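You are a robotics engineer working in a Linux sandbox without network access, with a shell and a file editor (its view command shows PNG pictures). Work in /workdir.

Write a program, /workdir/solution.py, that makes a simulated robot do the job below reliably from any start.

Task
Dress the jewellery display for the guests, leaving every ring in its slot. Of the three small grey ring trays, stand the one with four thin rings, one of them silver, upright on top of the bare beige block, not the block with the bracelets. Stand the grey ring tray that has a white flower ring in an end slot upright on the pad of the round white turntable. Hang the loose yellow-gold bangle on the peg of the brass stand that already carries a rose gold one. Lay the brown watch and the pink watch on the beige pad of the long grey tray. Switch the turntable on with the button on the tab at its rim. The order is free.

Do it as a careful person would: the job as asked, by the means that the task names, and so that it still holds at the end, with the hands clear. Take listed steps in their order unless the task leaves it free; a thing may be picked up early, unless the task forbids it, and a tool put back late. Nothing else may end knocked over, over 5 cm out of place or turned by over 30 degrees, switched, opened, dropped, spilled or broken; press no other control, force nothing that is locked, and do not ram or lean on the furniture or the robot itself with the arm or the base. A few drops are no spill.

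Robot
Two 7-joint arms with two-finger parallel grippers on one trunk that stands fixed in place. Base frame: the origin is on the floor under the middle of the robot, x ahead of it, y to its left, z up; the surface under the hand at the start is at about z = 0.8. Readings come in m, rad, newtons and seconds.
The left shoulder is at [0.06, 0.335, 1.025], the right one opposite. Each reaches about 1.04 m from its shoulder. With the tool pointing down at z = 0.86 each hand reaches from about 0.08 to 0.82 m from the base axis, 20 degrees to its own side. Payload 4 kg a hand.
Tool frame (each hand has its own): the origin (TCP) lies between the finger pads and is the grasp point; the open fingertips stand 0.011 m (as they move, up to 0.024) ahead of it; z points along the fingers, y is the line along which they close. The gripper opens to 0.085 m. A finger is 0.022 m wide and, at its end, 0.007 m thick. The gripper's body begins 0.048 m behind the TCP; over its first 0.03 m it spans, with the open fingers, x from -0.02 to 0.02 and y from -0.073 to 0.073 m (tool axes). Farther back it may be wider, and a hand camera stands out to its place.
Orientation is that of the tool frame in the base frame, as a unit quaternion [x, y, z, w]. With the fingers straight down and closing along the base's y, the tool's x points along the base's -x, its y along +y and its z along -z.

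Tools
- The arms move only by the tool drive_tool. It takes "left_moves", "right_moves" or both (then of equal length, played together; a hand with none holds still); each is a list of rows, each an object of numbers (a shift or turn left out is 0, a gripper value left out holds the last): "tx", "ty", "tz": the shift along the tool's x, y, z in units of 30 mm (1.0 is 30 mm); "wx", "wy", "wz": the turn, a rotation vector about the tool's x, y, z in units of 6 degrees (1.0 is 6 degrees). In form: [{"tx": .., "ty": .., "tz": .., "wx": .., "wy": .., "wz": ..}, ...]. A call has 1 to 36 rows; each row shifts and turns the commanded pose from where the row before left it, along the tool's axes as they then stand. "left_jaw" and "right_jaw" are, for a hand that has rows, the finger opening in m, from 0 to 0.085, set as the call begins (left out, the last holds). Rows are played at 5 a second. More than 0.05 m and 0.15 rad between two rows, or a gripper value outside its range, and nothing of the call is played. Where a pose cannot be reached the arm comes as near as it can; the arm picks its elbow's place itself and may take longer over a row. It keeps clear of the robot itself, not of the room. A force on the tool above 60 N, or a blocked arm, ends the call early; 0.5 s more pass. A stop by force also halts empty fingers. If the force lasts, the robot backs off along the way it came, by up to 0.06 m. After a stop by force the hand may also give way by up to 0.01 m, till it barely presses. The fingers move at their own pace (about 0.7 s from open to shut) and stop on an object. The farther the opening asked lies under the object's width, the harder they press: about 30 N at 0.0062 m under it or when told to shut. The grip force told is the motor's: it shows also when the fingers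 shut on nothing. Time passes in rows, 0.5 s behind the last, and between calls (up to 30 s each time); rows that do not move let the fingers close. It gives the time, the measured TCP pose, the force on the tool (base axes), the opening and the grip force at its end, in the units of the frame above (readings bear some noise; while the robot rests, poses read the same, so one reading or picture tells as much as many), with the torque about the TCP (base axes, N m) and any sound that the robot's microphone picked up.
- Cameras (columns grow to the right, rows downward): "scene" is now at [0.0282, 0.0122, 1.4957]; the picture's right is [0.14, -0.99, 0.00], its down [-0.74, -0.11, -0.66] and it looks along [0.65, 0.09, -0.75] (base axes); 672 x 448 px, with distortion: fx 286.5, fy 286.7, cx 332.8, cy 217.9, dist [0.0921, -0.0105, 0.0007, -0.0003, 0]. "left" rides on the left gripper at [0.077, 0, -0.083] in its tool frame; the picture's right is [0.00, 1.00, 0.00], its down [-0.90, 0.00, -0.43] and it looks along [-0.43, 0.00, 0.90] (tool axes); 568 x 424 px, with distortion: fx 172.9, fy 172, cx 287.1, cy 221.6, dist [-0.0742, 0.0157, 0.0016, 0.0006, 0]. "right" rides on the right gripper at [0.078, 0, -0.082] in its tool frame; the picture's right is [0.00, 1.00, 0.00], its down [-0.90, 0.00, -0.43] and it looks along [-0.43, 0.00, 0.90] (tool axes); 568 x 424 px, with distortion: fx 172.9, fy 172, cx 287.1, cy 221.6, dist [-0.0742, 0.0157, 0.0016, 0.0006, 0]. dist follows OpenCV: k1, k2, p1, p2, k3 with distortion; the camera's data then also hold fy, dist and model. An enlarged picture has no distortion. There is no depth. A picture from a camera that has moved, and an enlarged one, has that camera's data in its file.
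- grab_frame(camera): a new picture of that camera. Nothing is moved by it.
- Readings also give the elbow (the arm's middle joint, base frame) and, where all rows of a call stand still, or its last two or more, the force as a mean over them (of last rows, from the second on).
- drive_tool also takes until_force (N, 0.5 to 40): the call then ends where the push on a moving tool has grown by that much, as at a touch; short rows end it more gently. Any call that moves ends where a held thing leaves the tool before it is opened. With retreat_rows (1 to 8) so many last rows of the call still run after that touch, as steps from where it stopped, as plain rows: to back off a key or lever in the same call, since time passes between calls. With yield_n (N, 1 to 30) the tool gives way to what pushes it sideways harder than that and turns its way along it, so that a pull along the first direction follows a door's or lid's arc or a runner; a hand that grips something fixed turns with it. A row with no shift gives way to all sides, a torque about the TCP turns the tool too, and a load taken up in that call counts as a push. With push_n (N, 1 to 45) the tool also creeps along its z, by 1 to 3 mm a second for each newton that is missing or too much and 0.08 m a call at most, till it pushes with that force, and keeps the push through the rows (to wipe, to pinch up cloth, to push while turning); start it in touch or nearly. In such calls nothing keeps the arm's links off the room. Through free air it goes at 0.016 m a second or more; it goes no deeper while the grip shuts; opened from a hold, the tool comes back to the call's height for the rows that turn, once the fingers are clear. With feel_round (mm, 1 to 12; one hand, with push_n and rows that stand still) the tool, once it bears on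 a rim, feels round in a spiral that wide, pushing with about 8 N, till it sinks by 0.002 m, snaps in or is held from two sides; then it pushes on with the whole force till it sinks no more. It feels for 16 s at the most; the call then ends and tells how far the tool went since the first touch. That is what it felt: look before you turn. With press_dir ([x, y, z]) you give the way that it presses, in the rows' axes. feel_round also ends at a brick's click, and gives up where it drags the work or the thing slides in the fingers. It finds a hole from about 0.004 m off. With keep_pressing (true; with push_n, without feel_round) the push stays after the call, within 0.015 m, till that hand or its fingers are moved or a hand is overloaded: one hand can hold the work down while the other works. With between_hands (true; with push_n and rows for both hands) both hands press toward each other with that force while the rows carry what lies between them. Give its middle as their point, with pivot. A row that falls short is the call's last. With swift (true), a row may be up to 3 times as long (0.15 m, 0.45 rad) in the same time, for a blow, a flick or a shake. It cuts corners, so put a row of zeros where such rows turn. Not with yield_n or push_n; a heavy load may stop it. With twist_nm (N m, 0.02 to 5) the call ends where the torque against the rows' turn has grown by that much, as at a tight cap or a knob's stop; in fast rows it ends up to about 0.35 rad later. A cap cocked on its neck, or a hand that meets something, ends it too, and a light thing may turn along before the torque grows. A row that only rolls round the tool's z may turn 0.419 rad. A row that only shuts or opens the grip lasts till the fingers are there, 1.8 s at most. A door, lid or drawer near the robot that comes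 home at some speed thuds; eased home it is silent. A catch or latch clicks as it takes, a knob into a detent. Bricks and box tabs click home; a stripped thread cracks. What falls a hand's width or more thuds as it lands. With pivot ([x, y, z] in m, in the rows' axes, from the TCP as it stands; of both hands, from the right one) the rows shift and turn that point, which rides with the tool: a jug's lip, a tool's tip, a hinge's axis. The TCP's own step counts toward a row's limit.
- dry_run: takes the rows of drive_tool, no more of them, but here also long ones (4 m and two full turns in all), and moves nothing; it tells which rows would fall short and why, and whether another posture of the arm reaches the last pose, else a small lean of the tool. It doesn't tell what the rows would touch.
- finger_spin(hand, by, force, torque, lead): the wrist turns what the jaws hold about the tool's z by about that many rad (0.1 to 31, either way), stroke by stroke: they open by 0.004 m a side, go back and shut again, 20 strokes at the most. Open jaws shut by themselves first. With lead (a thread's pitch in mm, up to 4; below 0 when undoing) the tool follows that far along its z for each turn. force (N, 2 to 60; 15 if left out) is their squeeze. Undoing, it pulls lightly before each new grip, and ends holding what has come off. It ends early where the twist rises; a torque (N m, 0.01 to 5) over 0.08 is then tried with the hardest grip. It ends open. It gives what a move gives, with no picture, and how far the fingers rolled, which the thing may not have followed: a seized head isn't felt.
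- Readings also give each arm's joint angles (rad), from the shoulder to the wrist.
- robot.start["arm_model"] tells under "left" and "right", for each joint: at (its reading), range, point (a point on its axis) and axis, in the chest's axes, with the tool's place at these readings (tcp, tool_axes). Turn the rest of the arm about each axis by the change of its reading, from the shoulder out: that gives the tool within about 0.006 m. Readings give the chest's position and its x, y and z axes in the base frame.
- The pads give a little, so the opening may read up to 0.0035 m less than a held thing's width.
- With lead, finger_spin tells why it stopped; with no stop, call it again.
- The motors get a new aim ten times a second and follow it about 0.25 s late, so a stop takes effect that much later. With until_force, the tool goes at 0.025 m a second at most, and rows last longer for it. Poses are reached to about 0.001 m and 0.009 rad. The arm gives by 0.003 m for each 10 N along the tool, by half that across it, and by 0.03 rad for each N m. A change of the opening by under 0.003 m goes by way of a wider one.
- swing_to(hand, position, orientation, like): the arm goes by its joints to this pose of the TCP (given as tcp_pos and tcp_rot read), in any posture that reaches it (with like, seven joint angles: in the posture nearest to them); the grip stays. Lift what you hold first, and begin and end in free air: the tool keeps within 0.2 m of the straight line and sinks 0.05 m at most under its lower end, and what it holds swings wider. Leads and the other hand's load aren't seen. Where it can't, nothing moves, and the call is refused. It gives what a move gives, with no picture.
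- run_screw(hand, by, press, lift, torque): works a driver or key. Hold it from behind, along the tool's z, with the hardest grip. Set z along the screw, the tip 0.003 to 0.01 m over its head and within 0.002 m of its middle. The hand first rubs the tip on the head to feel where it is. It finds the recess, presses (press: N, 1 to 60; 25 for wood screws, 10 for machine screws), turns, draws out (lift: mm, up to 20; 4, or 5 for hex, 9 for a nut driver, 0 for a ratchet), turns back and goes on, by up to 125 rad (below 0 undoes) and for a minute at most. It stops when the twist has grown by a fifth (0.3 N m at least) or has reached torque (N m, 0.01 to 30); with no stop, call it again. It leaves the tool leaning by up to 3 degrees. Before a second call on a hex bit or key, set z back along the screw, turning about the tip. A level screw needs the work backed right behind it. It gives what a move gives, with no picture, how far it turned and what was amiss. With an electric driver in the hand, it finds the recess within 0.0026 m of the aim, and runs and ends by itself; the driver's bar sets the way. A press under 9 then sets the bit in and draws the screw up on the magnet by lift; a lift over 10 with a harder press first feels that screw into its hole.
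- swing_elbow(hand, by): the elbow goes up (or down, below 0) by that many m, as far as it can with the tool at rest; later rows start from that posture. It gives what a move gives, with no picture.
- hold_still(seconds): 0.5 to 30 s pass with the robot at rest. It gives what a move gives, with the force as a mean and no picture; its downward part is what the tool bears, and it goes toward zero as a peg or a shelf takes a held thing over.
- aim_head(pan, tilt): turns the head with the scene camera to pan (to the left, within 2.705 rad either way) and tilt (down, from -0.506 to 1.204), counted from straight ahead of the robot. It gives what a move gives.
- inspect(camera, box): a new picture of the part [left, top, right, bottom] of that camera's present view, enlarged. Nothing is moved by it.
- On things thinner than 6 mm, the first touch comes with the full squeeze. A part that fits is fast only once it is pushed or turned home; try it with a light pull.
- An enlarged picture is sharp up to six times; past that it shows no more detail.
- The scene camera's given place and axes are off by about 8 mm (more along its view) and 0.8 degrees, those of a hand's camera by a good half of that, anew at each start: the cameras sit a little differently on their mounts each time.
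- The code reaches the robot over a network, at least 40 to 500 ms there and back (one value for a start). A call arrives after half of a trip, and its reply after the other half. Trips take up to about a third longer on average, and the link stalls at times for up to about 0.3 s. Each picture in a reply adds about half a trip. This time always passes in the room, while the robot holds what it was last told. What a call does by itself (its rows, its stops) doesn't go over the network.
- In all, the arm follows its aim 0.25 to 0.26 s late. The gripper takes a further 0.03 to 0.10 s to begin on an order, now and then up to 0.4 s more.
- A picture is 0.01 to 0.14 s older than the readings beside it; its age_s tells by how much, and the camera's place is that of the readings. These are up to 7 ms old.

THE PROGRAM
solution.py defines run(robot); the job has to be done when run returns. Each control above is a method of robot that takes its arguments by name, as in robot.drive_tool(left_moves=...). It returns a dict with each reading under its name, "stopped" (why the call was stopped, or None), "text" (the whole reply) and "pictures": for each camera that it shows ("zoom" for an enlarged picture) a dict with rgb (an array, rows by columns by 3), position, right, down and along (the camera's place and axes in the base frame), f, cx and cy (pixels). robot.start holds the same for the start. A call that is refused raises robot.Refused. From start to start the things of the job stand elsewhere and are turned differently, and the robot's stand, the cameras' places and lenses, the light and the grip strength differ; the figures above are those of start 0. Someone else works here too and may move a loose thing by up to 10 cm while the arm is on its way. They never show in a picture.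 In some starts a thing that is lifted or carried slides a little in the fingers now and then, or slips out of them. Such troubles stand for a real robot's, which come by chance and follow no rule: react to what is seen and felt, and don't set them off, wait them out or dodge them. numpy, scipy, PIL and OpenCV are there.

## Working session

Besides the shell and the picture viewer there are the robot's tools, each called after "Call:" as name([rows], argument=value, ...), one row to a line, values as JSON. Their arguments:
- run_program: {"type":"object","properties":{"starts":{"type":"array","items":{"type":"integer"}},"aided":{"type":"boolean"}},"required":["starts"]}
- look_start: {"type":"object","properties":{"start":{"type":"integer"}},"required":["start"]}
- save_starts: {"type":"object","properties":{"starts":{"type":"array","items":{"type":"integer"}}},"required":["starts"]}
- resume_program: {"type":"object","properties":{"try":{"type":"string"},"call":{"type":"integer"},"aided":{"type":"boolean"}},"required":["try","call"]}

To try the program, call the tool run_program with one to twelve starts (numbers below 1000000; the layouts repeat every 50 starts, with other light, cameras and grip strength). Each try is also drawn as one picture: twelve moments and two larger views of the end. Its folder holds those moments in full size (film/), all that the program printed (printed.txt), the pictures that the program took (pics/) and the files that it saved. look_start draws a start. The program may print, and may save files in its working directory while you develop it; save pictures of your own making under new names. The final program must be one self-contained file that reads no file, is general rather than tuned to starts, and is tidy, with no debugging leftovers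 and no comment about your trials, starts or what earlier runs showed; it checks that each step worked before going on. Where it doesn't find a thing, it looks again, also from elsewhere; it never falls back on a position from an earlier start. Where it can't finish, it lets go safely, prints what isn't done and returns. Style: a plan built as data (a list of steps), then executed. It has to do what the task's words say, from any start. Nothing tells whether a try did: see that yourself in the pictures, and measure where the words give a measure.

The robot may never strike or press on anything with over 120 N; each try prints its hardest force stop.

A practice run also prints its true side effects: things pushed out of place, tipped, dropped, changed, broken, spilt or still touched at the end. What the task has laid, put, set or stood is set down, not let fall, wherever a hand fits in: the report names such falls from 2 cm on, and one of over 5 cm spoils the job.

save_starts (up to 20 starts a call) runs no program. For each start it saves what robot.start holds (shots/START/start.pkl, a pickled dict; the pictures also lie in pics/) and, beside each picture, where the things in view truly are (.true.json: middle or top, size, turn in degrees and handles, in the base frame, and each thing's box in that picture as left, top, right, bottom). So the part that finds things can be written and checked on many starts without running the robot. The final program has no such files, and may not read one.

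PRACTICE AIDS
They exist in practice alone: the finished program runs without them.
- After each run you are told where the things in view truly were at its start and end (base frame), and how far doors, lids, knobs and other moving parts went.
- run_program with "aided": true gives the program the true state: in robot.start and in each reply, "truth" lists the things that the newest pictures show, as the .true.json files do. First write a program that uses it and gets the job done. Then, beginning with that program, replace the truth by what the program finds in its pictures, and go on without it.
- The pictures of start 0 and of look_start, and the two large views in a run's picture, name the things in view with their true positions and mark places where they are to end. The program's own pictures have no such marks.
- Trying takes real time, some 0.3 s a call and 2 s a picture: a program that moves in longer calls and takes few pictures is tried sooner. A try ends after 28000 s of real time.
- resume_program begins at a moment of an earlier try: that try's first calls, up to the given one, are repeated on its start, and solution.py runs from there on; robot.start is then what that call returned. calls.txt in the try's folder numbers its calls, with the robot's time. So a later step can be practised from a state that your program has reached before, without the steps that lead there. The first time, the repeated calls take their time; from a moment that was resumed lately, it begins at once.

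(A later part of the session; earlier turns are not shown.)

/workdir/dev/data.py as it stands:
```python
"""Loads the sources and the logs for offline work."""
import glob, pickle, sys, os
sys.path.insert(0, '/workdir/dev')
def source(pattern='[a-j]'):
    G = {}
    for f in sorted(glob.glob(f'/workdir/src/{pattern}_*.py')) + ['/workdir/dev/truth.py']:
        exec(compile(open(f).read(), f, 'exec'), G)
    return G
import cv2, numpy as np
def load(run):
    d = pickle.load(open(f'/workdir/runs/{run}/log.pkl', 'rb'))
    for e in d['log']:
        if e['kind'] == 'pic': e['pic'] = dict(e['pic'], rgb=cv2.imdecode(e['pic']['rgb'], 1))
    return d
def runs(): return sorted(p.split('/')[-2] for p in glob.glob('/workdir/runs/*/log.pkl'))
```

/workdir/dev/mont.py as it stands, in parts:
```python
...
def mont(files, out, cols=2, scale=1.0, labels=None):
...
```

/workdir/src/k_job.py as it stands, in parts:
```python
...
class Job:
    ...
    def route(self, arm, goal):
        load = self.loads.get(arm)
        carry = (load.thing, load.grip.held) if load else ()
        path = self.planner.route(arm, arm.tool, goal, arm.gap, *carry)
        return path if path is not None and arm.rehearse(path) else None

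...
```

Call:
run_program(starts=[1,3,5,6,8,9,10,11,12,14,15,16], aided=true)

```text
start 1: the program ran to its end; ended at 412 s after 263 calls; force stops 0; side effects: watch brown was dropped, not set down; brown watch was let fall 5 cm into its place; picture: runs/007_start1/film.png
truly, at the start (base frame, m): knot ring tray middle [0.502, 0.19, 0.811], turned 69.0 degrees; small block top top [0.353, -0.048, 0.852], turned 97.0 degrees; shell ring tray middle [0.736, -0.08, 0.811], turned -114.0 degrees; turntable pad top [0.285, -0.236, 0.834], turned -82.0 degrees; gold bangle middle [0.423, -0.36, 0.803], turned 112.0 degrees; bangle stand peg top [0.644, -0.359, 0.953], turned 2.0 degrees; brown watch middle [0.482, 0.353, 0.805], turned -152.0 degrees; watch tray pad top [0.813, 0.224, 0.832], turned -90.0 degrees; pink watch middle [0.303, 0.15, 0.805], turned -29.0 degrees; turntable switch middle [0.205, -0.248, 0.816], slid to -0.0 (shut 0.0, open 0.002); round rose gold bangle middle [0.644, -0.328, 0.922], turned 2.0 degrees; rose gold butterfly bracelet chain middle [0.599, 0.13, 0.844]; silver butterfly bracelet chain middle [0.636, 0.131, 0.846]; bracelet display block middle [0.618, 0.168, 0.827], turned -90.0 degrees; small display block middle [0.353, -0.048, 0.826], turned 95.0 degrees; turntable plate middle [0.285, -0.236, 0.831], turned to 0.0 degrees (shut 0.0, open 360.0)
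truly, at the end (base frame, m): knot ring tray middle [0.352, -0.049, 0.863], turned 49.0 degrees; small block top top [0.353, -0.048, 0.852], turned 97.0 degrees; shell ring tray middle [0.284, -0.235, 0.845], turned 8.0 degrees; turntable pad top [0.285, -0.236, 0.834], turned -82.0 degrees; gold bangle middle [0.645, -0.363, 0.924], turned -50.0 degrees; bangle stand peg top [0.644, -0.359, 0.953], turned 2.0 degrees; brown watch middle [0.652, 0.299, 0.806], turned -144.0 degrees; watch tray pad top [0.813, 0.224, 0.832], turned -90.0 degrees; pink watch middle [0.84, 0.224, 0.837], turned 90.0 degrees; turntable switch middle [0.205, -0.248, 0.816], slid to -0.0 (shut 0.0, open 0.002); dull gold band middle [0.535, 0.655, 0.805], turned -80.0 degrees; green ring dish middle [0.55, 0.64, 0.809], turned -90.0 degrees; guarantee card middle [0.55, -0.602, 0.8], turned -90.0 degrees; scale tare key middle [0.498, 0.764, 0.819], slid to -0.0 (shut 0.0, open 0.002); dull silver twist ring middle [0.562, 0.622, 0.805], turned -30.0 degrees; pink gift card middle [0.53, -0.685, 0.8], turned -2.0 degrees
truly, parts that move: turntable switch slides from 0 (shut) to 2 (open) mm: -0 at the start, -0 to -0 on the way, -0 at the end; turntable plate turns from 0 (shut) to 360 (open) degrees: 0 at the start, -0.3 to 0 on the way, -0.3 at the end; pink ring box lid turns from 0 (shut) to 100 (open) degrees: -0 at the start, -0 to -0 on the way, -0 at the end; packing drawer slides from 0 (shut) to 280 (open) mm: 0 at the start, 0 to 0 on the way, 0 at the end; scale tare key slides from 0 (shut) to 2 (open) mm: -0 at the start, -0 to -0 on the way, -0 at the end; terminal clear key slides from 0 (shut) to 2 (open) mm: -0 at the start, -0 to -0 on the way, -0 at the end; cleaning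 drawer slides from 0 (shut) to 280 (open) mm: 0 at the start, 0 to 0 on the way, 0 at the end; green ring box lid turns from 0 (shut) to 100 (open) degrees: 100 at the start, 100 to 100 on the way, 100 at the end
missing ['green ring tray', 'pink ring tray']
  find third ring tray [ 0.545 -0.075  0.801] off [ 0.074 -0.002  0.   ] [0]
   stop left 77.6 [0.4867, 0.361, 0.8978] [0.4, 0.4, -0.8] 0.0306 stopped in row 7 (left hand): the held thing left the tool; the commanded pose is now the measured one
the brown watch has slipped out of the fingers 77.6
   stop left 111.4 [0.6558, 0.3352, 0.8961] [0.3, 0.3, 0.5] 0.0304 stopped in row 12 (left hand): the held thing left the tool; the commanded pose is now the measured one
the brown watch has slipped out of the fingers 111.4
the fingers did not close on the brown watch 138.1
  find gold bangle [ 0.645 -0.363  0.921] off [ 0.0007  0.0008 -0.0048] [86]
the right arm has no clear route 369.4
the right arm has no clear route 385.2
the right arm has no clear route 400.8
real 781

start 3: the program ran to its end; ended at 322 s after 198 calls; force stops 0; side effects: none; picture: runs/007_start3/film.png
truly, at the start (base frame, m): knot ring tray middle [0.661, 0.049, 0.811], turned -61.0 degrees; small block top top [0.374, 0.009, 0.852], turned -98.0 degrees; shell ring tray middle [0.522, -0.165, 0.811], turned -144.0 degrees; turntable pad top [0.34, -0.151, 0.834], turned -90.0 degrees; gold bangle middle [0.477, -0.307, 0.804], turned 152.0 degrees; bangle stand peg top [0.721, -0.283, 0.953], turned 176.0 degrees; brown watch middle [0.488, 0.413, 0.805], turned -109.0 degrees; watch tray pad top [0.813, 0.274, 0.832], turned -90.0 degrees; pink watch middle [0.274, 0.208, 0.805], turned 55.0 degrees; turntable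 switch middle [0.259, -0.151, 0.816], slid to -0.0 (shut 0.0, open 0.002); turntable plate middle [0.34, -0.151, 0.831], turned to 0.0 degrees (shut 0.0, open 360.0); display turntable middle [0.328, -0.151, 0.813], turned -90.0 degrees; small display block middle [0.374, 0.009, 0.826], turned -100.0 degrees; bracelet display block middle [0.618, 0.218, 0.827], turned -90.0 degrees; wreath ring tray middle [0.545, -0.025, 0.811], turned -91.0 degrees; frosted rose bangle middle [0.637, -0.132, 0.817], turned -87.0 degrees
truly, at the end (base frame, m): knot ring tray middle [0.374, 0.008, 0.863], turned -101.0 degrees; small block top top [0.374, 0.009, 0.852], turned -98.0 degrees; shell ring tray middle [0.34, -0.151, 0.845], turned 133.0 degrees; turntable pad top [0.34, -0.151, 0.834], turned 178.0 degrees; gold bangle middle [0.721, -0.279, 0.924], turned 6.0 degrees; bangle stand peg top [0.721, -0.283, 0.953], turned 176.0 degrees; brown watch middle [0.84, 0.275, 0.837], turned -90.0 degrees; watch tray pad top [0.813, 0.274, 0.832], turned -90.0 degrees; pink watch middle [0.777, 0.274, 0.837], turned 89.0 degrees; turntable switch middle [0.259, -0.151, 0.816], slid to -0.0 (shut 0.0, open 0.002); terminal clear key middle [0.501, -0.726, 0.827], slid to -0.0 (shut 0.0, open 0.002); terminal zero key middle [0.501, -0.75, 0.827], slid to -0.0 (shut 0.0, open 0.002); terminal seven key middle [0.522, -0.726, 0.827], slid to -0.0 (shut 0.0, open 0.002); pink gift card middle [0.53, -0.635, 0.8], turned -2.0 degrees; guarantee card middle [0.55, -0.552, 0.8], turned -90.0 degrees; terminal eight key middle [0.522, -0.75, 0.827], slid to -0.0 (shut 0.0, open 0.002)
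truly, parts that move: turntable switch slides from 0 (shut) to 2 (open) mm: -0 at the start, -0 to 1 on the way, -0 at the end; turntable plate turns from 0 (shut) to 360 (open) degrees: 0 at the start, 0 to 135.5 on the way, 135.5 at the end; pink ring box lid turns from 0 (shut) to 100 (open) degrees: -0 at the start, -0 to -0 on the way, -0 at the end; packing drawer slides from 0 (shut) to 280 (open) mm: 0 at the start, 0 to 0 on the way, 0 at the end; terminal clear key slides from 0 (shut) to 2 (open) mm: -0 at the start, -0 to -0 on the way, -0 at the end; terminal zero key slides from 0 (shut) to 2 (open) mm: -0 at the start, -0 to -0 on the way, -0 at the end; terminal seven key slides from 0 (shut) to 2 (open) mm: -0 at the start, -0 to -0 on the way, -0 at the end; terminal eight key slides from 0 (shut) to 2 (open) mm: -0 at the start, -0 to -0 on the way, -0 at the end
missing ['green ring tray', 'pink ring tray']
  find pink watch [0.777 0.274 0.831] off [-0.0014  0.0001 -0.0044] [1]
  find gold bangle [ 0.722 -0.279  0.921] off [ 0.0007 -0.001  -0.0085] [87]
real 672

start 5: the program ran to its end; ended at 355 s after 197 calls; force stops 0; side effects: none; picture: runs/007_start5/film.png
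truly, at the start (base frame, m): knot ring tray middle [0.754, 0.107, 0.811], turned -123.0 degrees; small block top top [0.417, 0.08, 0.852], turned -170.0 degrees; shell ring tray middle [0.51, 0.291, 0.811], turned -35.0 degrees; turntable pad top [0.412, -0.151, 0.834], turned -46.0 degrees; gold bangle middle [0.243, -0.235, 0.803], turned -165.0 degrees; bangle stand peg top [0.497, -0.353, 0.952], turned 88.0 degrees; brown watch middle [0.501, 0.472, 0.805], turned -173.0 degrees; watch tray pad top [0.813, 0.324, 0.832], turned -90.0 degrees; pink watch middle [0.287, 0.474, 0.805], turned 111.0 degrees; turntable switch middle [0.354, -0.207, 0.816], slid to -0.0 (shut 0.0, open 0.002); round rose gold bangle middle [0.467, -0.352, 0.922], turned 88.0 degrees; turntable plate middle [0.412, -0.151, 0.831], turned to 0.0 degrees (shut 0.0, open 360.0); display turntable middle [0.403, -0.16, 0.813], turned -46.0 degrees; small display block middle [0.417, 0.08, 0.826], turned -172.0 degrees; bracelet display block middle [0.618, 0.268, 0.827], turned -90.0 degrees; brass bangle stand middle [0.484, -0.352, 0.877], turned 88.0 degrees
truly, at the end (base frame, m): knot ring tray middle [0.417, 0.08, 0.863], turned -173.0 degrees; small block top top [0.417, 0.08, 0.852], turned -170.0 degrees; shell ring tray middle [0.413, -0.153, 0.845], turned -125.0 degrees; turntable pad top [0.412, -0.151, 0.834], turned -80.0 degrees; gold bangle middle [0.488, -0.353, 0.922], turned -63.0 degrees; bangle stand peg top [0.497, -0.353, 0.952], turned 88.0 degrees; brown watch middle [0.842, 0.323, 0.837], turned -89.0 degrees; watch tray pad top [0.813, 0.324, 0.832], turned -90.0 degrees; pink watch middle [0.782, 0.325, 0.837], turned 90.0 degrees; turntable switch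 middle [0.354, -0.207, 0.816], slid to -0.0 (shut 0.0, open 0.002); round rose gold bangle middle [0.467, -0.352, 0.922], turned 88.0 degrees; terminal clear key middle [0.501, -0.676, 0.827], slid to -0.0 (shut 0.0, open 0.002); terminal zero key middle [0.501, -0.7, 0.827], slid to -0.0 (shut 0.0, open 0.002); terminal seven key middle [0.522, -0.676, 0.827], slid to -0.0 (shut 0.0, open 0.002); terminal enter key middle [0.501, -0.724, 0.827], slid to -0.0 (shut 0.0, open 0.002); terminal eight key middle [0.522, -0.7, 0.827], slid to -0.0 (shut 0.0, open 0.002)
truly, parts that move: turntable switch slides from 0 (shut) to 2 (open) mm: -0 at the start, -0 to 0.9 on the way, -0 at the end; turntable plate turns from 0 (shut) to 360 (open) degrees: 0 at the start, -0.1 to 133 on the way, 133 at the end; pink ring box lid turns from 0 (shut) to 100 (open) degrees: -0 at the start, -0 to -0 on the way, -0 at the end; cleaning drawer slides from 0 (shut) to 280 (open) mm: 0 at the start, 0 to 0 on the way, 0 at the end; terminal clear key slides from 0 (shut) to 2 (open) mm: -0 at the start, -0 to -0 on the way, -0 at the end; terminal zero key slides from 0 (shut) to 2 (open) mm: -0 at the start, -0 to -0 on the way, -0 at the end; terminal seven key slides from 0 (shut) to 2 (open) mm: -0 at the start, -0 to -0 on the way, -0 at the end; terminal enter key slides from 0 (shut) to 2 (open) mm: -0 at the start, -0 to -0 on the way, -0 at the end
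missing ['plinth', 'green ring tray', 'pink ring tray']
  find third ring tray [0.545 0.025 0.801] off [0.007 0.005 0.   ] [0]
  find brown watch [0.842 0.323 0.831] off [ 0.0022 -0.0014 -0.008 ] [1]
  find gold bangle [ 0.488 -0.353  0.919] off [-0.0194  0.0006 -0.0092] [88]
real 683

start 6: the program ran to its end; ended at 327 s after 194 calls; force stops 0; side effects: ring tray is still touched; picture: runs/007_start6/film.png
truly, at the start (base frame, m): knot ring tray middle [0.744, 0.047, 0.811], turned 173.0 degrees; small block top top [0.268, 0.172, 0.852], turned 62.0 degrees; shell ring tray middle [0.663, 0.065, 0.811], turned -167.0 degrees; turntable pad top [0.36, -0.08, 0.834], turned -90.0 degrees; gold bangle middle [0.3, -0.346, 0.803], turned -72.0 degrees; bangle stand peg top [0.481, -0.246, 0.953], turned 168.0 degrees; brown watch middle [0.519, 0.381, 0.806], turned -93.0 degrees; watch tray pad top [0.813, 0.324, 0.832], turned -90.0 degrees; pink watch middle [0.244, 0.37, 0.805], turned 83.0 degrees; turntable switch middle [0.279, -0.08, 0.816], slid to -0.0 (shut 0.0, open 0.002); round rose gold bangle middle [0.475, -0.276, 0.922], turned 169.0 degrees; bracelet display block middle [0.618, 0.268, 0.827], turned -90.0 degrees; wreath ring tray middle [0.545, 0.025, 0.811], turned -91.0 degrees; small display block middle [0.268, 0.172, 0.826], turned 60.0 degrees; turntable plate middle [0.36, -0.08, 0.831], turned to 0.0 degrees (shut 0.0, open 360.0); brass bangle stand middle [0.479, -0.258, 0.878], turned 168.0 degrees
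truly, at the end (base frame, m): knot ring tray middle [0.745, 0.048, 0.84], turned 174.0 degrees; small block top top [0.268, 0.172, 0.852], turned 62.0 degrees; shell ring tray middle [0.663, 0.065, 0.811], turned -167.0 degrees; turntable pad top [0.36, -0.08, 0.834], turned -90.0 degrees; gold bangle middle [0.481, -0.241, 0.924], turned -83.0 degrees; bangle stand peg top [0.481, -0.246, 0.953], turned 168.0 degrees; brown watch middle [0.839, 0.322, 0.837], turned -92.0 degrees; watch tray pad top [0.813, 0.324, 0.832], turned -90.0 degrees; pink watch middle [0.781, 0.323, 0.837], turned 89.0 degrees; turntable switch middle [0.279, -0.08, 0.816], slid to -0.0 (shut 0.0, open 0.002); silver knot ring middle [0.748, 0.061, 0.849], turned 174.0 degrees; rose gold blossom ring middle [0.745, 0.041, 0.849], turned 174.0 degrees; rose gold knot ring middle [0.75, 0.083, 0.849], turned 174.0 degrees; gold pearl ring middle [0.743, 0.02, 0.849], turned 174.0 degrees; satin table runner middle [0.709, 0.095, 0.8]; white shell ring middle [0.669, 0.036, 0.819], turned -167.0 degrees
truly, parts that move: turntable switch slides from 0 (shut) to 2 (open) mm: -0 at the start, -0 to -0 on the way, -0 at the end; turntable plate turns from 0 (shut) to 360 (open) degrees: 0 at the start, 0 to 0 on the way, 0 at the end; pink ring box lid turns from 0 (shut) to 100 (open) degrees: -0 at the start, -0 to -0 on the way, -0 at the end; terminal clear key slides from 0 (shut) to 2 (open) mm: -0 at the start, -0 to -0 on the way, -0 at the end; terminal seven key slides from 0 (shut) to 2 (open) mm: -0 at the start, -0 to -0 on the way, -0 at the end; terminal enter key slides from 0 (shut) to 2 (open) mm: -0 at the start, -0 to -0 on the way, -0 at the end; terminal eight key slides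 from 0 (shut) to 2 (open) mm: -0 at the start, -0 to -0 on the way, -0 at the end; terminal nine key slides from 0 (shut) to 2 (open) mm: -0 at the start, -0 to -0 on the way, -0 at the end
missing ['plinth', 'green ring tray', 'pink ring tray']
   stop left 74.7 [0.5174, 0.3863, 0.8587] [-0.4, -0.9, 0.2] 0.0308 stopped in row 6 (left hand): the held thing left the tool; the commanded pose is now the measured one
the brown watch has slipped out of the fingers 74.7
  find brown watch [0.839 0.322 0.831] off [-0.001  -0.0017 -0.0037] [1]
   TRUTH moved pink watch [0.244 0.37  0.805] [0.302 0.345 0.805] t 140.0
   TRUTH moved pink watch [0.302 0.345 0.805] [0.329 0.333 0.805] t 140.0
  find pink watch [0.329 0.333 0.8  ] off [ 0.085 -0.037  0.   ] [1]
the pink watch has been moved 140.0
  find pink watch [0.781 0.323 0.831] off [-0.0017 -0.0008 -0.0036] [1]
  find gold bangle [ 0.481 -0.241  0.921] off [-0.0007  0.0007 -0.0051] [86]
   stop left 293.5 [0.7426, 0.0512, 0.8612] [-0.2, -0.1, -0.4] 0.036 stopped in row 6 (left hand): the held thing left the tool; the commanded pose is now the measured one
the thin ring tray has slipped out of the fingers 293.5
  held thin ring tray off [-0.0004 -0.0005 -0.0049] tilt 0 want 5 dyaw 0
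no way in reach to stand the thin ring tray 326.3
real 611

start 8: the program ran to its end; ended at 339 s after 217 calls; force stops 0; side effects: ring knot silver was pushed out of place; ring knot rose was pushed out of place; picture: runs/007_start8/film.png
truly, at the start (base frame, m): knot ring tray middle [0.643, 0.071, 0.811], turned 77.0 degrees; small block top top [0.266, -0.024, 0.852], turned 10.0 degrees; shell ring tray middle [0.4, -0.044, 0.811], turned 15.0 degrees; turntable pad top [0.36, -0.18, 0.834], turned -90.0 degrees; gold bangle middle [0.326, -0.324, 0.803], turned 83.0 degrees; bangle stand peg top [0.476, -0.521, 0.952], turned 8.0 degrees; brown watch middle [0.422, 0.219, 0.805], turned -86.0 degrees; watch tray pad top [0.792, 0.246, 0.832], turned 96.0 degrees; pink watch middle [0.326, 0.351, 0.805], turned -96.0 degrees; turntable switch middle [0.279, -0.18, 0.816], slid to -0.0 (shut 0.0, open 0.002); round rose gold bangle middle [0.472, -0.491, 0.922], turned 8.0 degrees; turntable plate middle [0.36, -0.18, 0.831], turned to 0.0 degrees (shut 0.0, open 360.0); brass bangle stand middle [0.475, -0.508, 0.877], turned 8.0 degrees; display turntable middle [0.348, -0.18, 0.813], turned -90.0 degrees; wreath ring tray middle [0.545, -0.075, 0.811], turned -91.0 degrees; pink ring box lid middle [0.67, -0.45, 0.836], turned to -0.0 degrees (shut 0.0, open 100.0)
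truly, at the end (base frame, m): knot ring tray middle [0.266, -0.023, 0.863], turned 8.0 degrees; small block top top [0.266, -0.024, 0.852], turned 10.0 degrees; shell ring tray middle [0.36, -0.18, 0.845], turned -101.0 degrees; turntable pad top [0.36, -0.18, 0.834], turned 169.0 degrees; gold bangle middle [0.478, -0.525, 0.923], turned -51.0 degrees; bangle stand peg top [0.476, -0.521, 0.952], turned 8.0 degrees; brown watch middle [0.818, 0.249, 0.837], turned 95.0 degrees; watch tray pad top [0.792, 0.246, 0.832], turned 96.0 degrees; pink watch middle [0.763, 0.244, 0.837], turned -84.0 degrees; turntable switch middle [0.279, -0.18, 0.816], slid to -0.0 (shut 0.0, open 0.002); round rose gold bangle middle [0.472, -0.491, 0.922], turned 8.0 degrees; brass bangle stand middle [0.475, -0.508, 0.877], turned 8.0 degrees; green ring dish middle [0.55, 0.64, 0.809], turned -90.0 degrees; guarantee card middle [0.55, -0.602, 0.8], turned -90.0 degrees; scale tare key middle [0.498, 0.764, 0.819], slid to -0.0 (shut 0.0, open 0.002); pink gift card middle [0.53, -0.685, 0.8], turned -2.0 degrees
truly, parts that move: turntable switch slides from 0 (shut) to 2 (open) mm: -0 at the start, -0 to 1 on the way, -0 at the end; turntable plate turns from 0 (shut) to 360 (open) degrees: 0 at the start, -0.3 to 125.4 on the way, 125.4 at the end; pink ring box lid turns from 0 (shut) to 100 (open) degrees: -0 at the start, -0 to -0 on the way, -0 at the end; packing drawer slides from 0 (shut) to 280 (open) mm: 0 at the start, 0 to 0 on the way, 0 at the end; terminal clear key slides from 0 (shut) to 2 (open) mm: -0 at the start, -0 to -0 on the way, -0 at the end; scale tare key slides from 0 (shut) to 2 (open) mm: -0 at the start, -0 to -0 on the way, -0 at the end; cleaning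 drawer slides from 0 (shut) to 280 (open) mm: 0 at the start, 0 to 0 on the way, 0 at the end; terminal seven key slides from 0 (shut) to 2 (open) mm: -0 at the start, -0 to -0 on the way, -0 at the end
missing ['green ring tray', 'pink ring tray']
   TRUTH moved brown watch [0.422 0.219 0.805] [0.392 0.271 0.805] t 59.1
   TRUTH moved brown watch [0.392 0.271 0.805] [0.383 0.287 0.805] t 59.1
  find brown watch [0.383 0.287 0.8  ] off [-0.039  0.068  0.   ] [1]
the brown watch has been moved 59.1
  find gold bangle [ 0.478 -0.525  0.92 ] off [ 0.0011  0.0012 -0.0054] [86]
  held thin ring tray off [-0.0007  0.0006 -0.0069] tilt 2 want 10 dyaw -1
  held thin ring tray off [-0.     -0.0004  0.0001] tilt 7 want 0 dyaw -1
  held thin ring tray off [ 0.0005 -0.0001  0.0002] tilt 8 want 0 dyaw -1
real 661

start 9: the program ran to its end; ended at 387 s after 213 calls; force stops 0; side effects: none; picture: runs/007_start9/film.png
truly, at the start (base frame, m): knot ring tray middle [0.461, 0.165, 0.811], turned -79.0 degrees; small block top top [0.265, 0.135, 0.852], turned -6.0 degrees; shell ring tray middle [0.697, 0.047, 0.811], turned 30.0 degrees; turntable pad top [0.326, -0.034, 0.834], turned -121.0 degrees; gold bangle middle [0.323, -0.258, 0.803], turned 124.0 degrees; bangle stand peg top [0.55, -0.328, 0.952], turned -103.0 degrees; brown watch middle [0.412, 0.385, 0.805], turned -80.0 degrees; watch tray pad top [0.813, 0.324, 0.832], turned -90.0 degrees; pink watch middle [0.513, 0.372, 0.806], turned 99.0 degrees; turntable switch middle [0.256, 0.007, 0.816], slid to -0.0 (shut 0.0, open 0.002); bracelet display block middle [0.618, 0.268, 0.827], turned -90.0 degrees; turntable plate middle [0.326, -0.034, 0.831], turned to 0.0 degrees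 (shut 0.0, open 360.0); round rose gold bangle middle [0.579, -0.335, 0.922], turned -103.0 degrees; display turntable middle [0.316, -0.028, 0.813], turned -121.0 degrees; wreath ring tray middle [0.545, 0.025, 0.811], turned -91.0 degrees; frosted rose bangle middle [0.637, -0.082, 0.817], turned -87.0 degrees
truly, at the end (base frame, m): knot ring tray middle [0.265, 0.134, 0.863], turned -98.0 degrees; small block top top [0.265, 0.135, 0.852], turned -6.0 degrees; shell ring tray middle [0.325, -0.035, 0.845], turned -32.0 degrees; turntable pad top [0.326, -0.034, 0.834], turned -123.0 degrees; gold bangle middle [0.545, -0.327, 0.924], turned 101.0 degrees; bangle stand peg top [0.55, -0.328, 0.952], turned -103.0 degrees; brown watch middle [0.839, 0.324, 0.837], turned -90.0 degrees; watch tray pad top [0.813, 0.324, 0.832], turned -90.0 degrees; pink watch middle [0.782, 0.323, 0.837], turned 90.0 degrees; turntable switch middle [0.256, 0.007, 0.816], slid to -0.0 (shut 0.0, open 0.002); terminal clear key middle [0.501, -0.676, 0.827], slid to -0.0 (shut 0.0, open 0.002); terminal zero key middle [0.501, -0.7, 0.827], slid to -0.0 (shut 0.0, open 0.002); terminal seven key middle [0.522, -0.676, 0.827], slid to -0.0 (shut 0.0, open 0.002); terminal enter key middle [0.501, -0.724, 0.827], slid to -0.0 (shut 0.0, open 0.002); terminal eight key middle [0.522, -0.7, 0.827], slid to -0.0 (shut 0.0, open 0.002); terminal four key middle [0.543, -0.676, 0.827], slid to -0.0 (shut 0.0, open 0.002)
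truly, parts that move: turntable switch slides from 0 (shut) to 2 (open) mm: -0 at the start, -0 to 0.9 on the way, -0 at the end; turntable plate turns from 0 (shut) to 360 (open) degrees: 0 at the start, -0.8 to 145.4 on the way, 145.4 at the end; pink ring box lid turns from 0 (shut) to 100 (open) degrees: -0 at the start, -0 to -0 on the way, -0 at the end; packing drawer slides from 0 (shut) to 280 (open) mm: 0 at the start, 0 to 0 on the way, 0 at the end; terminal clear key slides from 0 (shut) to 2 (open) mm: -0 at the start, -0 to -0 on the way, -0 at the end; terminal zero key slides from 0 (shut) to 2 (open) mm: -0 at the start, -0 to -0 on the way, -0 at the end; terminal seven key slides from 0 (shut) to 2 (open) mm: -0 at the start, -0 to -0 on the way, -0 at the end; terminal enter key slides from 0 (shut) to 2 (open) mm: -0 at the start, -0 to -0 on the way, -0 at the end
missing ['green ring tray', 'pink ring tray']
   stop left 126.9 [0.5132, 0.3711, 0.8556] [0.6, -0.1, -0.6] 0.0307 stopped in row 6 (left hand): the held thing left the tool; the commanded pose is now the measured one
the pink watch has slipped out of the fingers 126.9
  find pink watch [0.782 0.323 0.831] off [-0.001   0.0006 -0.0051] [1]
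  find gold bangle [ 0.545 -0.326  0.921] off [ 0.0002  0.0012 -0.0051] [86]
real 704

start 10: the program ran to its end; ended at 336 s after 198 calls; force stops 0; side effects: bangle gold on the floor; picture: runs/007_start10/film.png
truly, at the start (base frame, m): knot ring tray middle [0.574, 0.18, 0.811], turned 3.0 degrees; small block top top [0.354, -0.008, 0.852], turned 9.0 degrees; shell ring tray middle [0.506, -0.214, 0.811], turned 27.0 degrees; turntable pad top [0.379, -0.159, 0.834], turned -87.0 degrees; gold bangle middle [0.29, -0.496, 0.803], turned 3.0 degrees; bangle stand peg top [0.472, -0.571, 0.952], turned 148.0 degrees; brown watch middle [0.624, 0.345, 0.806], turned -176.0 degrees; watch tray pad top [0.863, 0.224, 0.832], turned -90.0 degrees; pink watch middle [0.369, 0.168, 0.805], turned -160.0 degrees; turntable switch middle [0.298, -0.163, 0.816], slid to -0.0 (shut 0.0, open 0.002); turntable plate middle [0.379, -0.159, 0.831], turned to 0.0 degrees (shut 0.0, open 360.0); display turntable middle [0.367, -0.16, 0.813], turned -87.0 degrees; frosted rose bangle middle [0.687, -0.182, 0.817], turned -87.0 degrees; small display block middle [0.354, -0.008, 0.826], turned 6.0 degrees; wreath ring tray middle [0.595, -0.075, 0.811], turned -91.0 degrees; grey bangle plinth middle [0.7, -0.204, 0.808], turned -88.0 degrees
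truly, at the end (base frame, m): knot ring tray middle [0.354, -0.006, 0.863], turned -40.0 degrees; small block top top [0.354, -0.008, 0.852], turned 9.0 degrees; shell ring tray middle [0.378, -0.158, 0.845], turned 21.0 degrees; turntable pad top [0.379, -0.159, 0.834], turned -113.0 degrees; bangle stand peg top [0.472, -0.571, 0.952], turned 148.0 degrees; brown watch middle [0.89, 0.225, 0.837], turned 88.0 degrees; watch tray pad top [0.863, 0.224, 0.832], turned -90.0 degrees; pink watch middle [0.832, 0.223, 0.837], turned -90.0 degrees; turntable switch middle [0.298, -0.163, 0.816], slid to -0.0 (shut 0.0, open 0.002); round rose gold bangle middle [0.456, -0.597, 0.922], turned 148.0 degrees; brass bangle stand middle [0.466, -0.582, 0.877], turned 148.0 degrees; dull gold band middle [0.585, 0.655, 0.805], turned -80.0 degrees; terminal clear key middle [0.551, -0.776, 0.827], slid to -0.0 (shut 0.0, open 0.002); scale tare key middle [0.548, 0.764, 0.819], slid to -0.0 (shut 0.0, open 0.002); pink gift card middle [0.58, -0.685, 0.8], turned -2.0 degrees; guarantee card middle [0.6, -0.602, 0.8], turned -90.0 degrees
truly, parts that move: turntable switch slides from 0 (shut) to 2 (open) mm: -0 at the start, -0 to 1 on the way, -0 at the end; turntable plate turns from 0 (shut) to 360 (open) degrees: 0 at the start, 0 to 147.2 on the way, 147.2 at the end; pink ring box lid turns from 0 (shut) to 100 (open) degrees: -0 at the start, -0 to -0 on the way, -0 at the end; packing drawer slides from 0 (shut) to 280 (open) mm: 0 at the start, 0 to 0 on the way, 0 at the end; terminal clear key slides from 0 (shut) to 2 (open) mm: -0 at the start, -0 to -0 on the way, -0 at the end; scale tare key slides from 0 (shut) to 2 (open) mm: -0 at the start, -0 to -0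 on the way, -0 at the end; cleaning drawer slides from 0 (shut) to 280 (open) mm: 0 at the start, 0 to 0 on the way, 0 at the end
missing ['green ring tray', 'pink ring tray']
  find brown watch [0.89  0.225 0.831] off [-0.0007  0.001  -0.0064] [1]
   stop right 190.4 [0.4362, -0.5008, 1.0058] [0.3, 2.0, 0.9] 0.0552 stopped in row 22 (right hand): the held thing left the tool; the commanded pose is now the measured one
the gold bangle has slipped out of the fingers 190.4
no way in reach to hang the gold bangle 196.7
no way in reach to hang the gold bangle 196.7
  held thin ring tray off [-0.     -0.0003 -0.0054] tilt 1 want 10 dyaw 0
  held thin ring tray off [ 0.0002 -0.0007  0.0003] tilt 11 want 0 dyaw 0
  held thin ring tray off [-0.0001 -0.0002 -0.0013] tilt 11 want 0 dyaw 0
real 675

start 11: the program ran to its end; ended at 234 s after 113 calls; force stops 0; side effects: none; picture: runs/007_start11/film.png
truly, at the start (base frame, m): knot ring tray middle [0.723, -0.096, 0.811], turned -91.0 degrees; small block top top [0.363, 0.031, 0.852], turned -157.0 degrees; shell ring tray middle [0.48, 0.065, 0.811], turned 10.0 degrees; turntable pad top [0.394, -0.163, 0.834], turned -18.0 degrees; gold bangle middle [0.244, -0.573, 0.803], turned 94.0 degrees; bangle stand peg top [0.553, -0.369, 0.953], turned 138.0 degrees; brown watch middle [0.323, 0.372, 0.805], turned 171.0 degrees; watch tray pad top [0.758, 0.194, 0.832], turned -85.0 degrees; pink watch middle [0.234, 0.096, 0.805], turned -93.0 degrees; turntable switch middle [0.368, -0.24, 0.816], slid to -0.0 (shut 0.0, open 0.002); small display block middle [0.363, 0.031, 0.826], turned -160.0 degrees; rose gold butterfly bracelet chain middle [0.599, 0.13, 0.844]; bracelet display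 block middle [0.618, 0.168, 0.827], turned -90.0 degrees; round rose gold bangle middle [0.533, -0.392, 0.922], turned 138.0 degrees; wreath ring tray middle [0.545, -0.075, 0.811], turned -91.0 degrees; turntable plate middle [0.394, -0.163, 0.831], turned to 0.0 degrees (shut 0.0, open 360.0)
truly, at the end (base frame, m): knot ring tray middle [0.723, -0.096, 0.811], turned -91.0 degrees; small block top top [0.363, 0.031, 0.852], turned -157.0 degrees; shell ring tray middle [0.48, 0.065, 0.811], turned 10.0 degrees; turntable pad top [0.394, -0.163, 0.834], turned -18.0 degrees; gold bangle middle [0.602, -0.368, 0.809], turned 43.0 degrees; bangle stand peg top [0.553, -0.369, 0.953], turned 138.0 degrees; brown watch middle [0.786, 0.195, 0.837], turned -85.0 degrees; watch tray pad top [0.759, 0.194, 0.832], turned -85.0 degrees; pink watch middle [0.729, 0.19, 0.837], turned -85.0 degrees; turntable switch middle [0.368, -0.24, 0.816], slid to -0.0 (shut 0.0, open 0.002); round rose gold bangle middle [0.533, -0.392, 0.922], turned 138.0 degrees; brass bangle stand middle [0.544, -0.379, 0.878], turned 138.0 degrees; silver bangle middle [0.662, -0.193, 0.82], turned -65.0 degrees; grey bangle plinth middle [0.65, -0.204, 0.808], turned -88.0 degrees; frosted rose bangle middle [0.637, -0.182, 0.817], turned -87.0 degrees; pink ring box lid middle [0.67, -0.45, 0.836], turned to -0.0 degrees (shut 0.0, open 100.0)
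truly, parts that move: turntable switch slides from 0 (shut) to 2 (open) mm: -0 at the start, -0 to -0 on the way, -0 at the end; turntable plate turns from 0 (shut) to 360 (open) degrees: 0 at the start, 0 to 0 on the way, 0 at the end; cleaning drawer slides from 0 (shut) to 280 (open) mm: 0 at the start, 0 to 0 on the way, 0 at the end; pink ring box lid turns from 0 (shut) to 100 (open) degrees: -0 at the start, -0 to -0 on the way, -0 at the end; packing drawer slides from 0 (shut) to 280 (open) mm: 0 at the start, 0 to 0 on the way, 0 at the end; terminal clear key slides from 0 (shut) to 2 (open) mm: -0 at the start, -0 to -0 on the way, -0 at the end; scale tare key slides from 0 (shut) to 2 (open) mm: -0 at the start, -0 to -0 on the way, -0 at the end; terminal zero key slides from 0 (shut) to 2 (open) mm: -0 at the start, -0 to -0 on the way, -0 at the end
missing ['green ring tray', 'pink ring tray']
   stop right 234.0 [0.6125, -0.3043, 0.9662] [-0.4, -0.9, -0.2] 0.0459 stopped in row 1 (right hand): the held thing left the tool; the commanded pose is now the measured one
the right arm was stopped on its way 234.0
real 430

start 12: the program ran to its end; ended at 349 s after 198 calls; force stops 0; side effects: none; picture: runs/007_start12/film.png
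truly, at the start (base frame, m): knot ring tray middle [0.77, 0.111, 0.811], turned 65.0 degrees; small block top top [0.346, 0.057, 0.852], turned -84.0 degrees; shell ring tray middle [0.679, 0.13, 0.811], turned 179.0 degrees; turntable pad top [0.337, -0.106, 0.834], turned -79.0 degrees; gold bangle middle [0.432, -0.301, 0.803], turned -95.0 degrees; bangle stand peg top [0.457, -0.504, 0.952], turned -13.0 degrees; brown watch middle [0.379, 0.382, 0.805], turned -101.0 degrees; watch tray pad top [0.813, 0.324, 0.832], turned -90.0 degrees; pink watch middle [0.472, 0.307, 0.805], turned -84.0 degrees; turntable switch middle [0.258, -0.122, 0.816], slid to -0.0 (shut 0.0, open 0.002); small display block middle [0.346, 0.057, 0.826], turned -87.0 degrees; wreath ring tray middle [0.545, 0.025, 0.811], turned -91.0 degrees; round rose gold bangle middle [0.464, -0.474, 0.922], turned -13.0 degrees; turntable plate middle [0.337, -0.106, 0.831], turned to 0.0 degrees (shut 0.0, open 360.0); bracelet display block middle [0.618, 0.268, 0.827], turned -90.0 degrees; display turntable middle [0.325, -0.108, 0.813], turned -79.0 degrees
truly, at the end (base frame, m): knot ring tray middle [0.346, 0.057, 0.863], turned 4.0 degrees; small block top top [0.346, 0.057, 0.852], turned -84.0 degrees; shell ring tray middle [0.337, -0.106, 0.845], turned 104.0 degrees; turntable pad top [0.337, -0.106, 0.834], turned -121.0 degrees; gold bangle middle [0.458, -0.501, 0.923], turned 145.0 degrees; bangle stand peg top [0.457, -0.504, 0.952], turned -13.0 degrees; brown watch middle [0.839, 0.324, 0.837], turned -90.0 degrees; watch tray pad top [0.813, 0.324, 0.832], turned -90.0 degrees; pink watch middle [0.782, 0.322, 0.837], turned -90.0 degrees; turntable switch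 middle [0.258, -0.122, 0.816], slid to -0.0 (shut 0.0, open 0.002); round rose gold bangle middle [0.464, -0.474, 0.922], turned -13.0 degrees; brass bangle stand middle [0.46, -0.491, 0.877], turned -13.0 degrees; terminal clear key middle [0.501, -0.676, 0.827], slid to -0.0 (shut 0.0, open 0.002); terminal zero key middle [0.501, -0.7, 0.827], slid to -0.0 (shut 0.0, open 0.002); terminal seven key middle [0.522, -0.676, 0.827], slid to -0.0 (shut 0.0, open 0.002); terminal enter key middle [0.501, -0.724, 0.827], slid to -0.0 (shut 0.0, open 0.002)
truly, parts that move: turntable switch slides from 0 (shut) to 2 (open) mm: -0 at the start, -0 to 1 on the way, -0 at the end; turntable plate turns from 0 (shut) to 360 (open) degrees: 0 at the start, 0 to 138.1 on the way, 138.1 at the end; cleaning drawer slides from 0 (shut) to 280 (open) mm: 0 at the start, 0 to 0 on the way, 0 at the end; pink ring box lid turns from 0 (shut) to 100 (open) degrees: -0 at the start, -0 to -0 on the way, -0 at the end; terminal clear key slides from 0 (shut) to 2 (open) mm: -0 at the start, -0 to -0 on the way, -0 at the end; terminal zero key slides from 0 (shut) to 2 (open) mm: -0 at the start, -0 to -0 on the way, -0 at the end; terminal seven key slides from 0 (shut) to 2 (open) mm: -0 at the start, -0 to -0 on the way, -0 at the end; terminal enter key slides from 0 (shut) to 2 (open) mm: -0 at the start, -0 to -0 on the way, -0 at the end
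missing ['plinth', 'green ring tray', 'pink ring tray']
  find pink watch [0.782 0.322 0.831] off [-0.0012 -0.0006 -0.0047] [1]
  find gold bangle [ 0.458 -0.501  0.92 ] off [ 0.0017  0.01   -0.0064] [88]
real 653

start 14: the program ran to its end; ended at 315 s after 195 calls; force stops 0; side effects: none; picture: runs/007_start14/film.png
truly, at the start (base frame, m): knot ring tray middle [0.772, -0.015, 0.811], turned -36.0 degrees; small block top top [0.264, -0.017, 0.852], turned -48.0 degrees; shell ring tray middle [0.48, 0.123, 0.811], turned 161.0 degrees; turntable pad top [0.36, -0.18, 0.834], turned -90.0 degrees; gold bangle middle [0.321, -0.486, 0.803], turned -117.0 degrees; bangle stand peg top [0.519, -0.259, 0.953], turned 31.0 degrees; brown watch middle [0.423, 0.336, 0.805], turned -60.0 degrees; watch tray pad top [0.813, 0.224, 0.832], turned -90.0 degrees; pink watch middle [0.285, 0.312, 0.805], turned 92.0 degrees; turntable switch middle [0.279, -0.18, 0.816], slid to -0.0 (shut 0.0, open 0.002); round rose gold bangle middle [0.503, -0.234, 0.922], turned 31.0 degrees; turntable plate middle [0.36, -0.18, 0.831], turned to 0.0 degrees (shut 0.0, open 360.0); display turntable middle [0.348, -0.18, 0.813], turned -90.0 degrees; brass bangle stand middle [0.512, -0.248, 0.878], turned 31.0 degrees; small display block middle [0.264, -0.017, 0.826], turned -51.0 degrees; wreath ring tray middle [0.545, -0.075, 0.811], turned -91.0 degrees
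truly, at the end (base frame, m): knot ring tray middle [0.263, -0.019, 0.863], turned 40.0 degrees; small block top top [0.264, -0.017, 0.852], turned -48.0 degrees; shell ring tray middle [0.361, -0.18, 0.845], turned 73.0 degrees; turntable pad top [0.36, -0.18, 0.834], turned 163.0 degrees; gold bangle middle [0.521, -0.263, 0.924], turned 103.0 degrees; bangle stand peg top [0.519, -0.259, 0.953], turned 31.0 degrees; brown watch middle [0.839, 0.224, 0.837], turned 89.0 degrees; watch tray pad top [0.813, 0.224, 0.832], turned -90.0 degrees; pink watch middle [0.782, 0.224, 0.837], turned -90.0 degrees; turntable switch middle [0.279, -0.18, 0.816], slid to -0.0 (shut 0.0, open 0.002); dull gold band middle [0.535, 0.655, 0.805], turned -80.0 degrees; green ring dish middle [0.55, 0.64, 0.809], turned -90.0 degrees; guarantee card middle [0.55, -0.602, 0.8], turned -90.0 degrees; terminal clear key middle [0.501, -0.776, 0.827], slid to -0.0 (shut 0.0, open 0.002); pink gift card middle [0.53, -0.685, 0.8], turned -2.0 degrees; dull silver twist ring middle [0.562, 0.622, 0.805], turned -30.0 degrees
truly, parts that move: turntable switch slides from 0 (shut) to 2 (open) mm: -0 at the start, -0 to 0.9 on the way, -0 at the end; turntable plate turns from 0 (shut) to 360 (open) degrees: 0 at the start, 0 to 122.7 on the way, 122.7 at the end; cleaning drawer slides from 0 (shut) to 280 (open) mm: 0 at the start, 0 to 0 on the way, 0 at the end; pink ring box lid turns from 0 (shut) to 100 (open) degrees: -0 at the start, -0 to -0 on the way, -0 at the end; packing drawer slides from 0 (shut) to 280 (open) mm: 0 at the start, 0 to 0 on the way, 0 at the end; terminal clear key slides from 0 (shut) to 2 (open) mm: -0 at the start, -0 to -0 on the way, -0 at the end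; scale tare key slides from 0 (shut) to 2 (open) mm: -0 at the start, -0 to -0 on the way, -0 at the end
missing ['green ring tray', 'pink ring tray']
  find gold bangle [ 0.521 -0.264  0.921] off [-0.0005 -0.     -0.0049] [86]
real 633

start 15: the program ran to its end; ended at 320 s after 198 calls; force stops 0; side effects: none; picture: runs/007_start15/film.png
truly, at the start (base frame, m): knot ring tray middle [0.501, 0.169, 0.811], turned -4.0 degrees; small block top top [0.32, 0.058, 0.852], turned -37.0 degrees; shell ring tray middle [0.537, 0.042, 0.811], turned -90.0 degrees; turntable pad top [0.359, -0.146, 0.834], turned -117.0 degrees; gold bangle middle [0.534, -0.39, 0.803], turned -86.0 degrees; bangle stand peg top [0.336, -0.467, 0.952], turned -116.0 degrees; brown watch middle [0.503, 0.398, 0.805], turned -61.0 degrees; watch tray pad top [0.813, 0.274, 0.832], turned -90.0 degrees; pink watch middle [0.273, 0.281, 0.805], turned 60.0 degrees; turntable switch middle [0.287, -0.11, 0.816], slid to -0.0 (shut 0.0, open 0.002); turntable plate middle [0.359, -0.146, 0.831], turned to 0.0 degrees (shut 0.0, open 360.0); display turntable middle [0.348, -0.141, 0.813], turned -117.0 degrees; rose gold butterfly bracelet chain middle [0.599, 0.18, 0.844]; small display block middle [0.32, 0.058, 0.826], turned -39.0 degrees; round rose gold bangle middle [0.363, -0.48, 0.922], turned -116.0 degrees; bracelet display block middle [0.618, 0.218, 0.827], turned -90.0 degrees
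truly, at the end (base frame, m): knot ring tray middle [0.321, 0.058, 0.863], turned -40.0 degrees; small block top top [0.32, 0.058, 0.852], turned -37.0 degrees; shell ring tray middle [0.36, -0.145, 0.845], turned -128.0 degrees; turntable pad top [0.359, -0.146, 0.834], turned -173.0 degrees; gold bangle middle [0.355, -0.477, 0.925], turned 152.0 degrees; bangle stand peg top [0.336, -0.467, 0.952], turned -116.0 degrees; brown watch middle [0.841, 0.274, 0.837], turned -88.0 degrees; watch tray pad top [0.813, 0.274, 0.832], turned -90.0 degrees; pink watch middle [0.784, 0.273, 0.837], turned 90.0 degrees; turntable switch middle [0.287, -0.11, 0.816], slid to -0.0 (shut 0.0, open 0.002); round rose gold bangle middle [0.363, -0.48, 0.922], turned -116.0 degrees; brass bangle stand middle [0.347, -0.473, 0.877], turned -116.0 degrees; terminal clear key middle [0.501, -0.726, 0.827], slid to -0.0 (shut 0.0, open 0.002); terminal zero key middle [0.501, -0.75, 0.827], slid to -0.0 (shut 0.0, open 0.002); terminal seven key middle [0.522, -0.726, 0.827], slid to -0.0 (shut 0.0, open 0.002); pink gift card middle [0.53, -0.635, 0.8], turned -2.0 degrees
truly, parts that move: turntable switch slides from 0 (shut) to 2 (open) mm: -0 at the start, -0 to 0.9 on the way, -0 at the end; turntable plate turns from 0 (shut) to 360 (open) degrees: 0 at the start, 0 to 135.6 on the way, 135.6 at the end; pink ring box lid turns from 0 (shut) to 100 (open) degrees: -0 at the start, -0 to -0 on the way, -0 at the end; terminal clear key slides from 0 (shut) to 2 (open) mm: -0 at the start, -0 to -0 on the way, -0 at the end; terminal zero key slides from 0 (shut) to 2 (open) mm: -0 at the start, -0 to -0 on the way, -0 at the end; terminal seven key slides from 0 (shut) to 2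 (open) mm: -0 at the start, -0 to -0 on the way, -0 at the end; cleaning drawer slides from 0 (shut) to 280 (open) mm: 0 at the start, 0 to 0 on the way, 0 at the end; packing drawer slides from 0 (shut) to 280 (open) mm: 0 at the start, 0 to 0 on the way, 0 at the end
missing ['green ring tray', 'pink ring tray']
  held brown watch off [ 0.0004 -0.0004 -0.0004] tilt 16 want 12 dyaw 1
  held brown watch off [ 0.0002 -0.0003 -0.0012] tilt 16 want 12 dyaw 1
  find brown watch [0.841 0.274 0.832] off [ 0.0009  0.0001 -0.0078] [1]
  find gold bangle [ 0.355 -0.477  0.922] off [ 0.0301 -0.0163 -0.01  ] [107]
real 620

start 16: the program ran to its end; ended at 370 s after 196 calls; force stops 0; side effects: none; picture: runs/007_start16/film.png
truly, at the start (base frame, m): knot ring tray middle [0.735, 0.096, 0.811], turned -162.0 degrees; small block top top [0.408, 0.13, 0.852], turned -81.0 degrees; shell ring tray middle [0.551, 0.215, 0.811], turned -56.0 degrees; turntable pad top [0.521, -0.175, 0.835], turned -36.0 degrees; gold bangle middle [0.298, -0.26, 0.803], turned 173.0 degrees; bangle stand peg top [0.449, -0.414, 0.952], turned -142.0 degrees; brown watch middle [0.572, 0.454, 0.805], turned 133.0 degrees; watch tray pad top [0.83, 0.332, 0.832], turned -95.0 degrees; pink watch middle [0.369, 0.359, 0.805], turned -68.0 degrees; turntable switch middle [0.473, -0.24, 0.816], slid to -0.0 (shut 0.0, open 0.002); turntable plate middle [0.521, -0.175, 0.832], turned to 0.0 degrees (shut 0.0, open 360.0); small display block middle [0.408, 0.13, 0.826], turned -84.0 degrees; display turntable middle [0.514, -0.185, 0.814], turned -36.0 degrees; round rose gold bangle middle [0.467, -0.438, 0.922], turned -142.0 degrees; wreath ring tray middle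 [0.595, 0.025, 0.811], turned -91.0 degrees; bracelet display block middle [0.668, 0.268, 0.827], turned -90.0 degrees
truly, at the end (base frame, m): knot ring tray middle [0.408, 0.13, 0.863], turned -174.0 degrees; small block top top [0.408, 0.13, 0.852], turned -81.0 degrees; shell ring tray middle [0.52, -0.177, 0.846], turned -62.0 degrees; turntable pad top [0.521, -0.175, 0.835], turned -17.0 degrees; gold bangle middle [0.447, -0.412, 0.923], turned 162.0 degrees; bangle stand peg top [0.449, -0.414, 0.952], turned -142.0 degrees; brown watch middle [0.849, 0.33, 0.837], turned 85.0 degrees; watch tray pad top [0.83, 0.332, 0.832], turned -95.0 degrees; pink watch middle [0.792, 0.335, 0.837], turned -95.0 degrees; turntable switch middle [0.473, -0.24, 0.816], slid to -0.0 (shut 0.0, open 0.002); round rose gold bangle middle [0.467, -0.438, 0.922], turned -142.0 degrees; brass bangle stand middle [0.457, -0.424, 0.877], turned -142.0 degrees; terminal clear key middle [0.551, -0.676, 0.827], slid to -0.0 (shut 0.0, open 0.002); terminal zero key middle [0.551, -0.7, 0.827], slid to -0.0 (shut 0.0, open 0.002); terminal seven key middle [0.572, -0.676, 0.827], slid to -0.0 (shut 0.0, open 0.002); terminal enter key middle [0.551, -0.724, 0.827], slid to -0.0 (shut 0.0, open 0.002)
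truly, parts that move: turntable switch slides from 0 (shut) to 2 (open) mm: -0 at the start, -0 to 0.8 on the way, -0 at the end; turntable plate turns from 0 (shut) to 360 (open) degrees: 0 at the start, -0.3 to 152.4 on the way, 152.4 at the end; pink ring box lid turns from 0 (shut) to 100 (open) degrees: -0 at the start, -0 to -0 on the way, -0 at the end; packing drawer slides from 0 (shut) to 280 (open) mm: 0 at the start, 0 to 0 on the way, 0 at the end; terminal clear key slides from 0 (shut) to 2 (open) mm: -0 at the start, -0 to -0 on the way, -0 at the end; terminal zero key slides from 0 (shut) to 2 (open) mm: -0 at the start, -0 to -0 on the way, -0 at the end; terminal seven key slides from 0 (shut) to 2 (open) mm: -0 at the start, -0 to -0 on the way, -0 at the end; terminal enter key slides from 0 (shut) to 2 (open) mm: -0 at the start, -0 to -0 on the way, -0 at the end
missing ['plinth', 'green ring tray', 'pink ring tray']
  held brown watch off [ 0.0012 -0.0025 -0.0013] tilt 0 want 0 dyaw 0
  find brown watch [0.849 0.33  0.832] off [-0.0017  0.0003 -0.0044] [1]
  find pink watch [0.792 0.335 0.832] off [-0.0029 -0.0003 -0.0058] [1]
  find gold bangle [ 0.447 -0.412  0.92 ] off [ 0.001  -0.0022 -0.0075] [88]
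  held flower ring tray off [ 0.0004 -0.0004 -0.0021] tilt 2 want 0 dyaw 0
real 739
```

```bash
cd /workdir
python3 - <<'E'
import sys,glob; sys.path.insert(0,'dev')
from data import *; from mont import mont
ims=[];lab=[]
def add(r,name,sel):
    d=load(r); L=[e for e in d['log'] if e['kind'] in('find','find_held') and e['args'][1]==name]
    for i in sel:
        e=L[i]; p=d['log'][e['first']]; ims.append(p['pic']['rgb'][...,::-1].copy()); lab.append(r[4:]+' '+e['kind'][-4:]+' t%.0f'%p['state']['time'])
add('007_start8','thin ring tray',[-5,-4,-2,-1])
add('007_start1','brown watch',[-5,-3,-2,-1])
add('007_start10','thin ring tray',[-5,-4,-2,-1])
mont(ims,'view/a.png',4,0.7,lab)
E
ls runs/007_start11/film
```

```text
00_0s.png
01_22s.png
02_40s.png
03_53s.png
04_75s.png
05_89s.png
06_108s.png
07_122s.png
08_145s.png
09_173s.png
10_196s.png
11_234s.png
```

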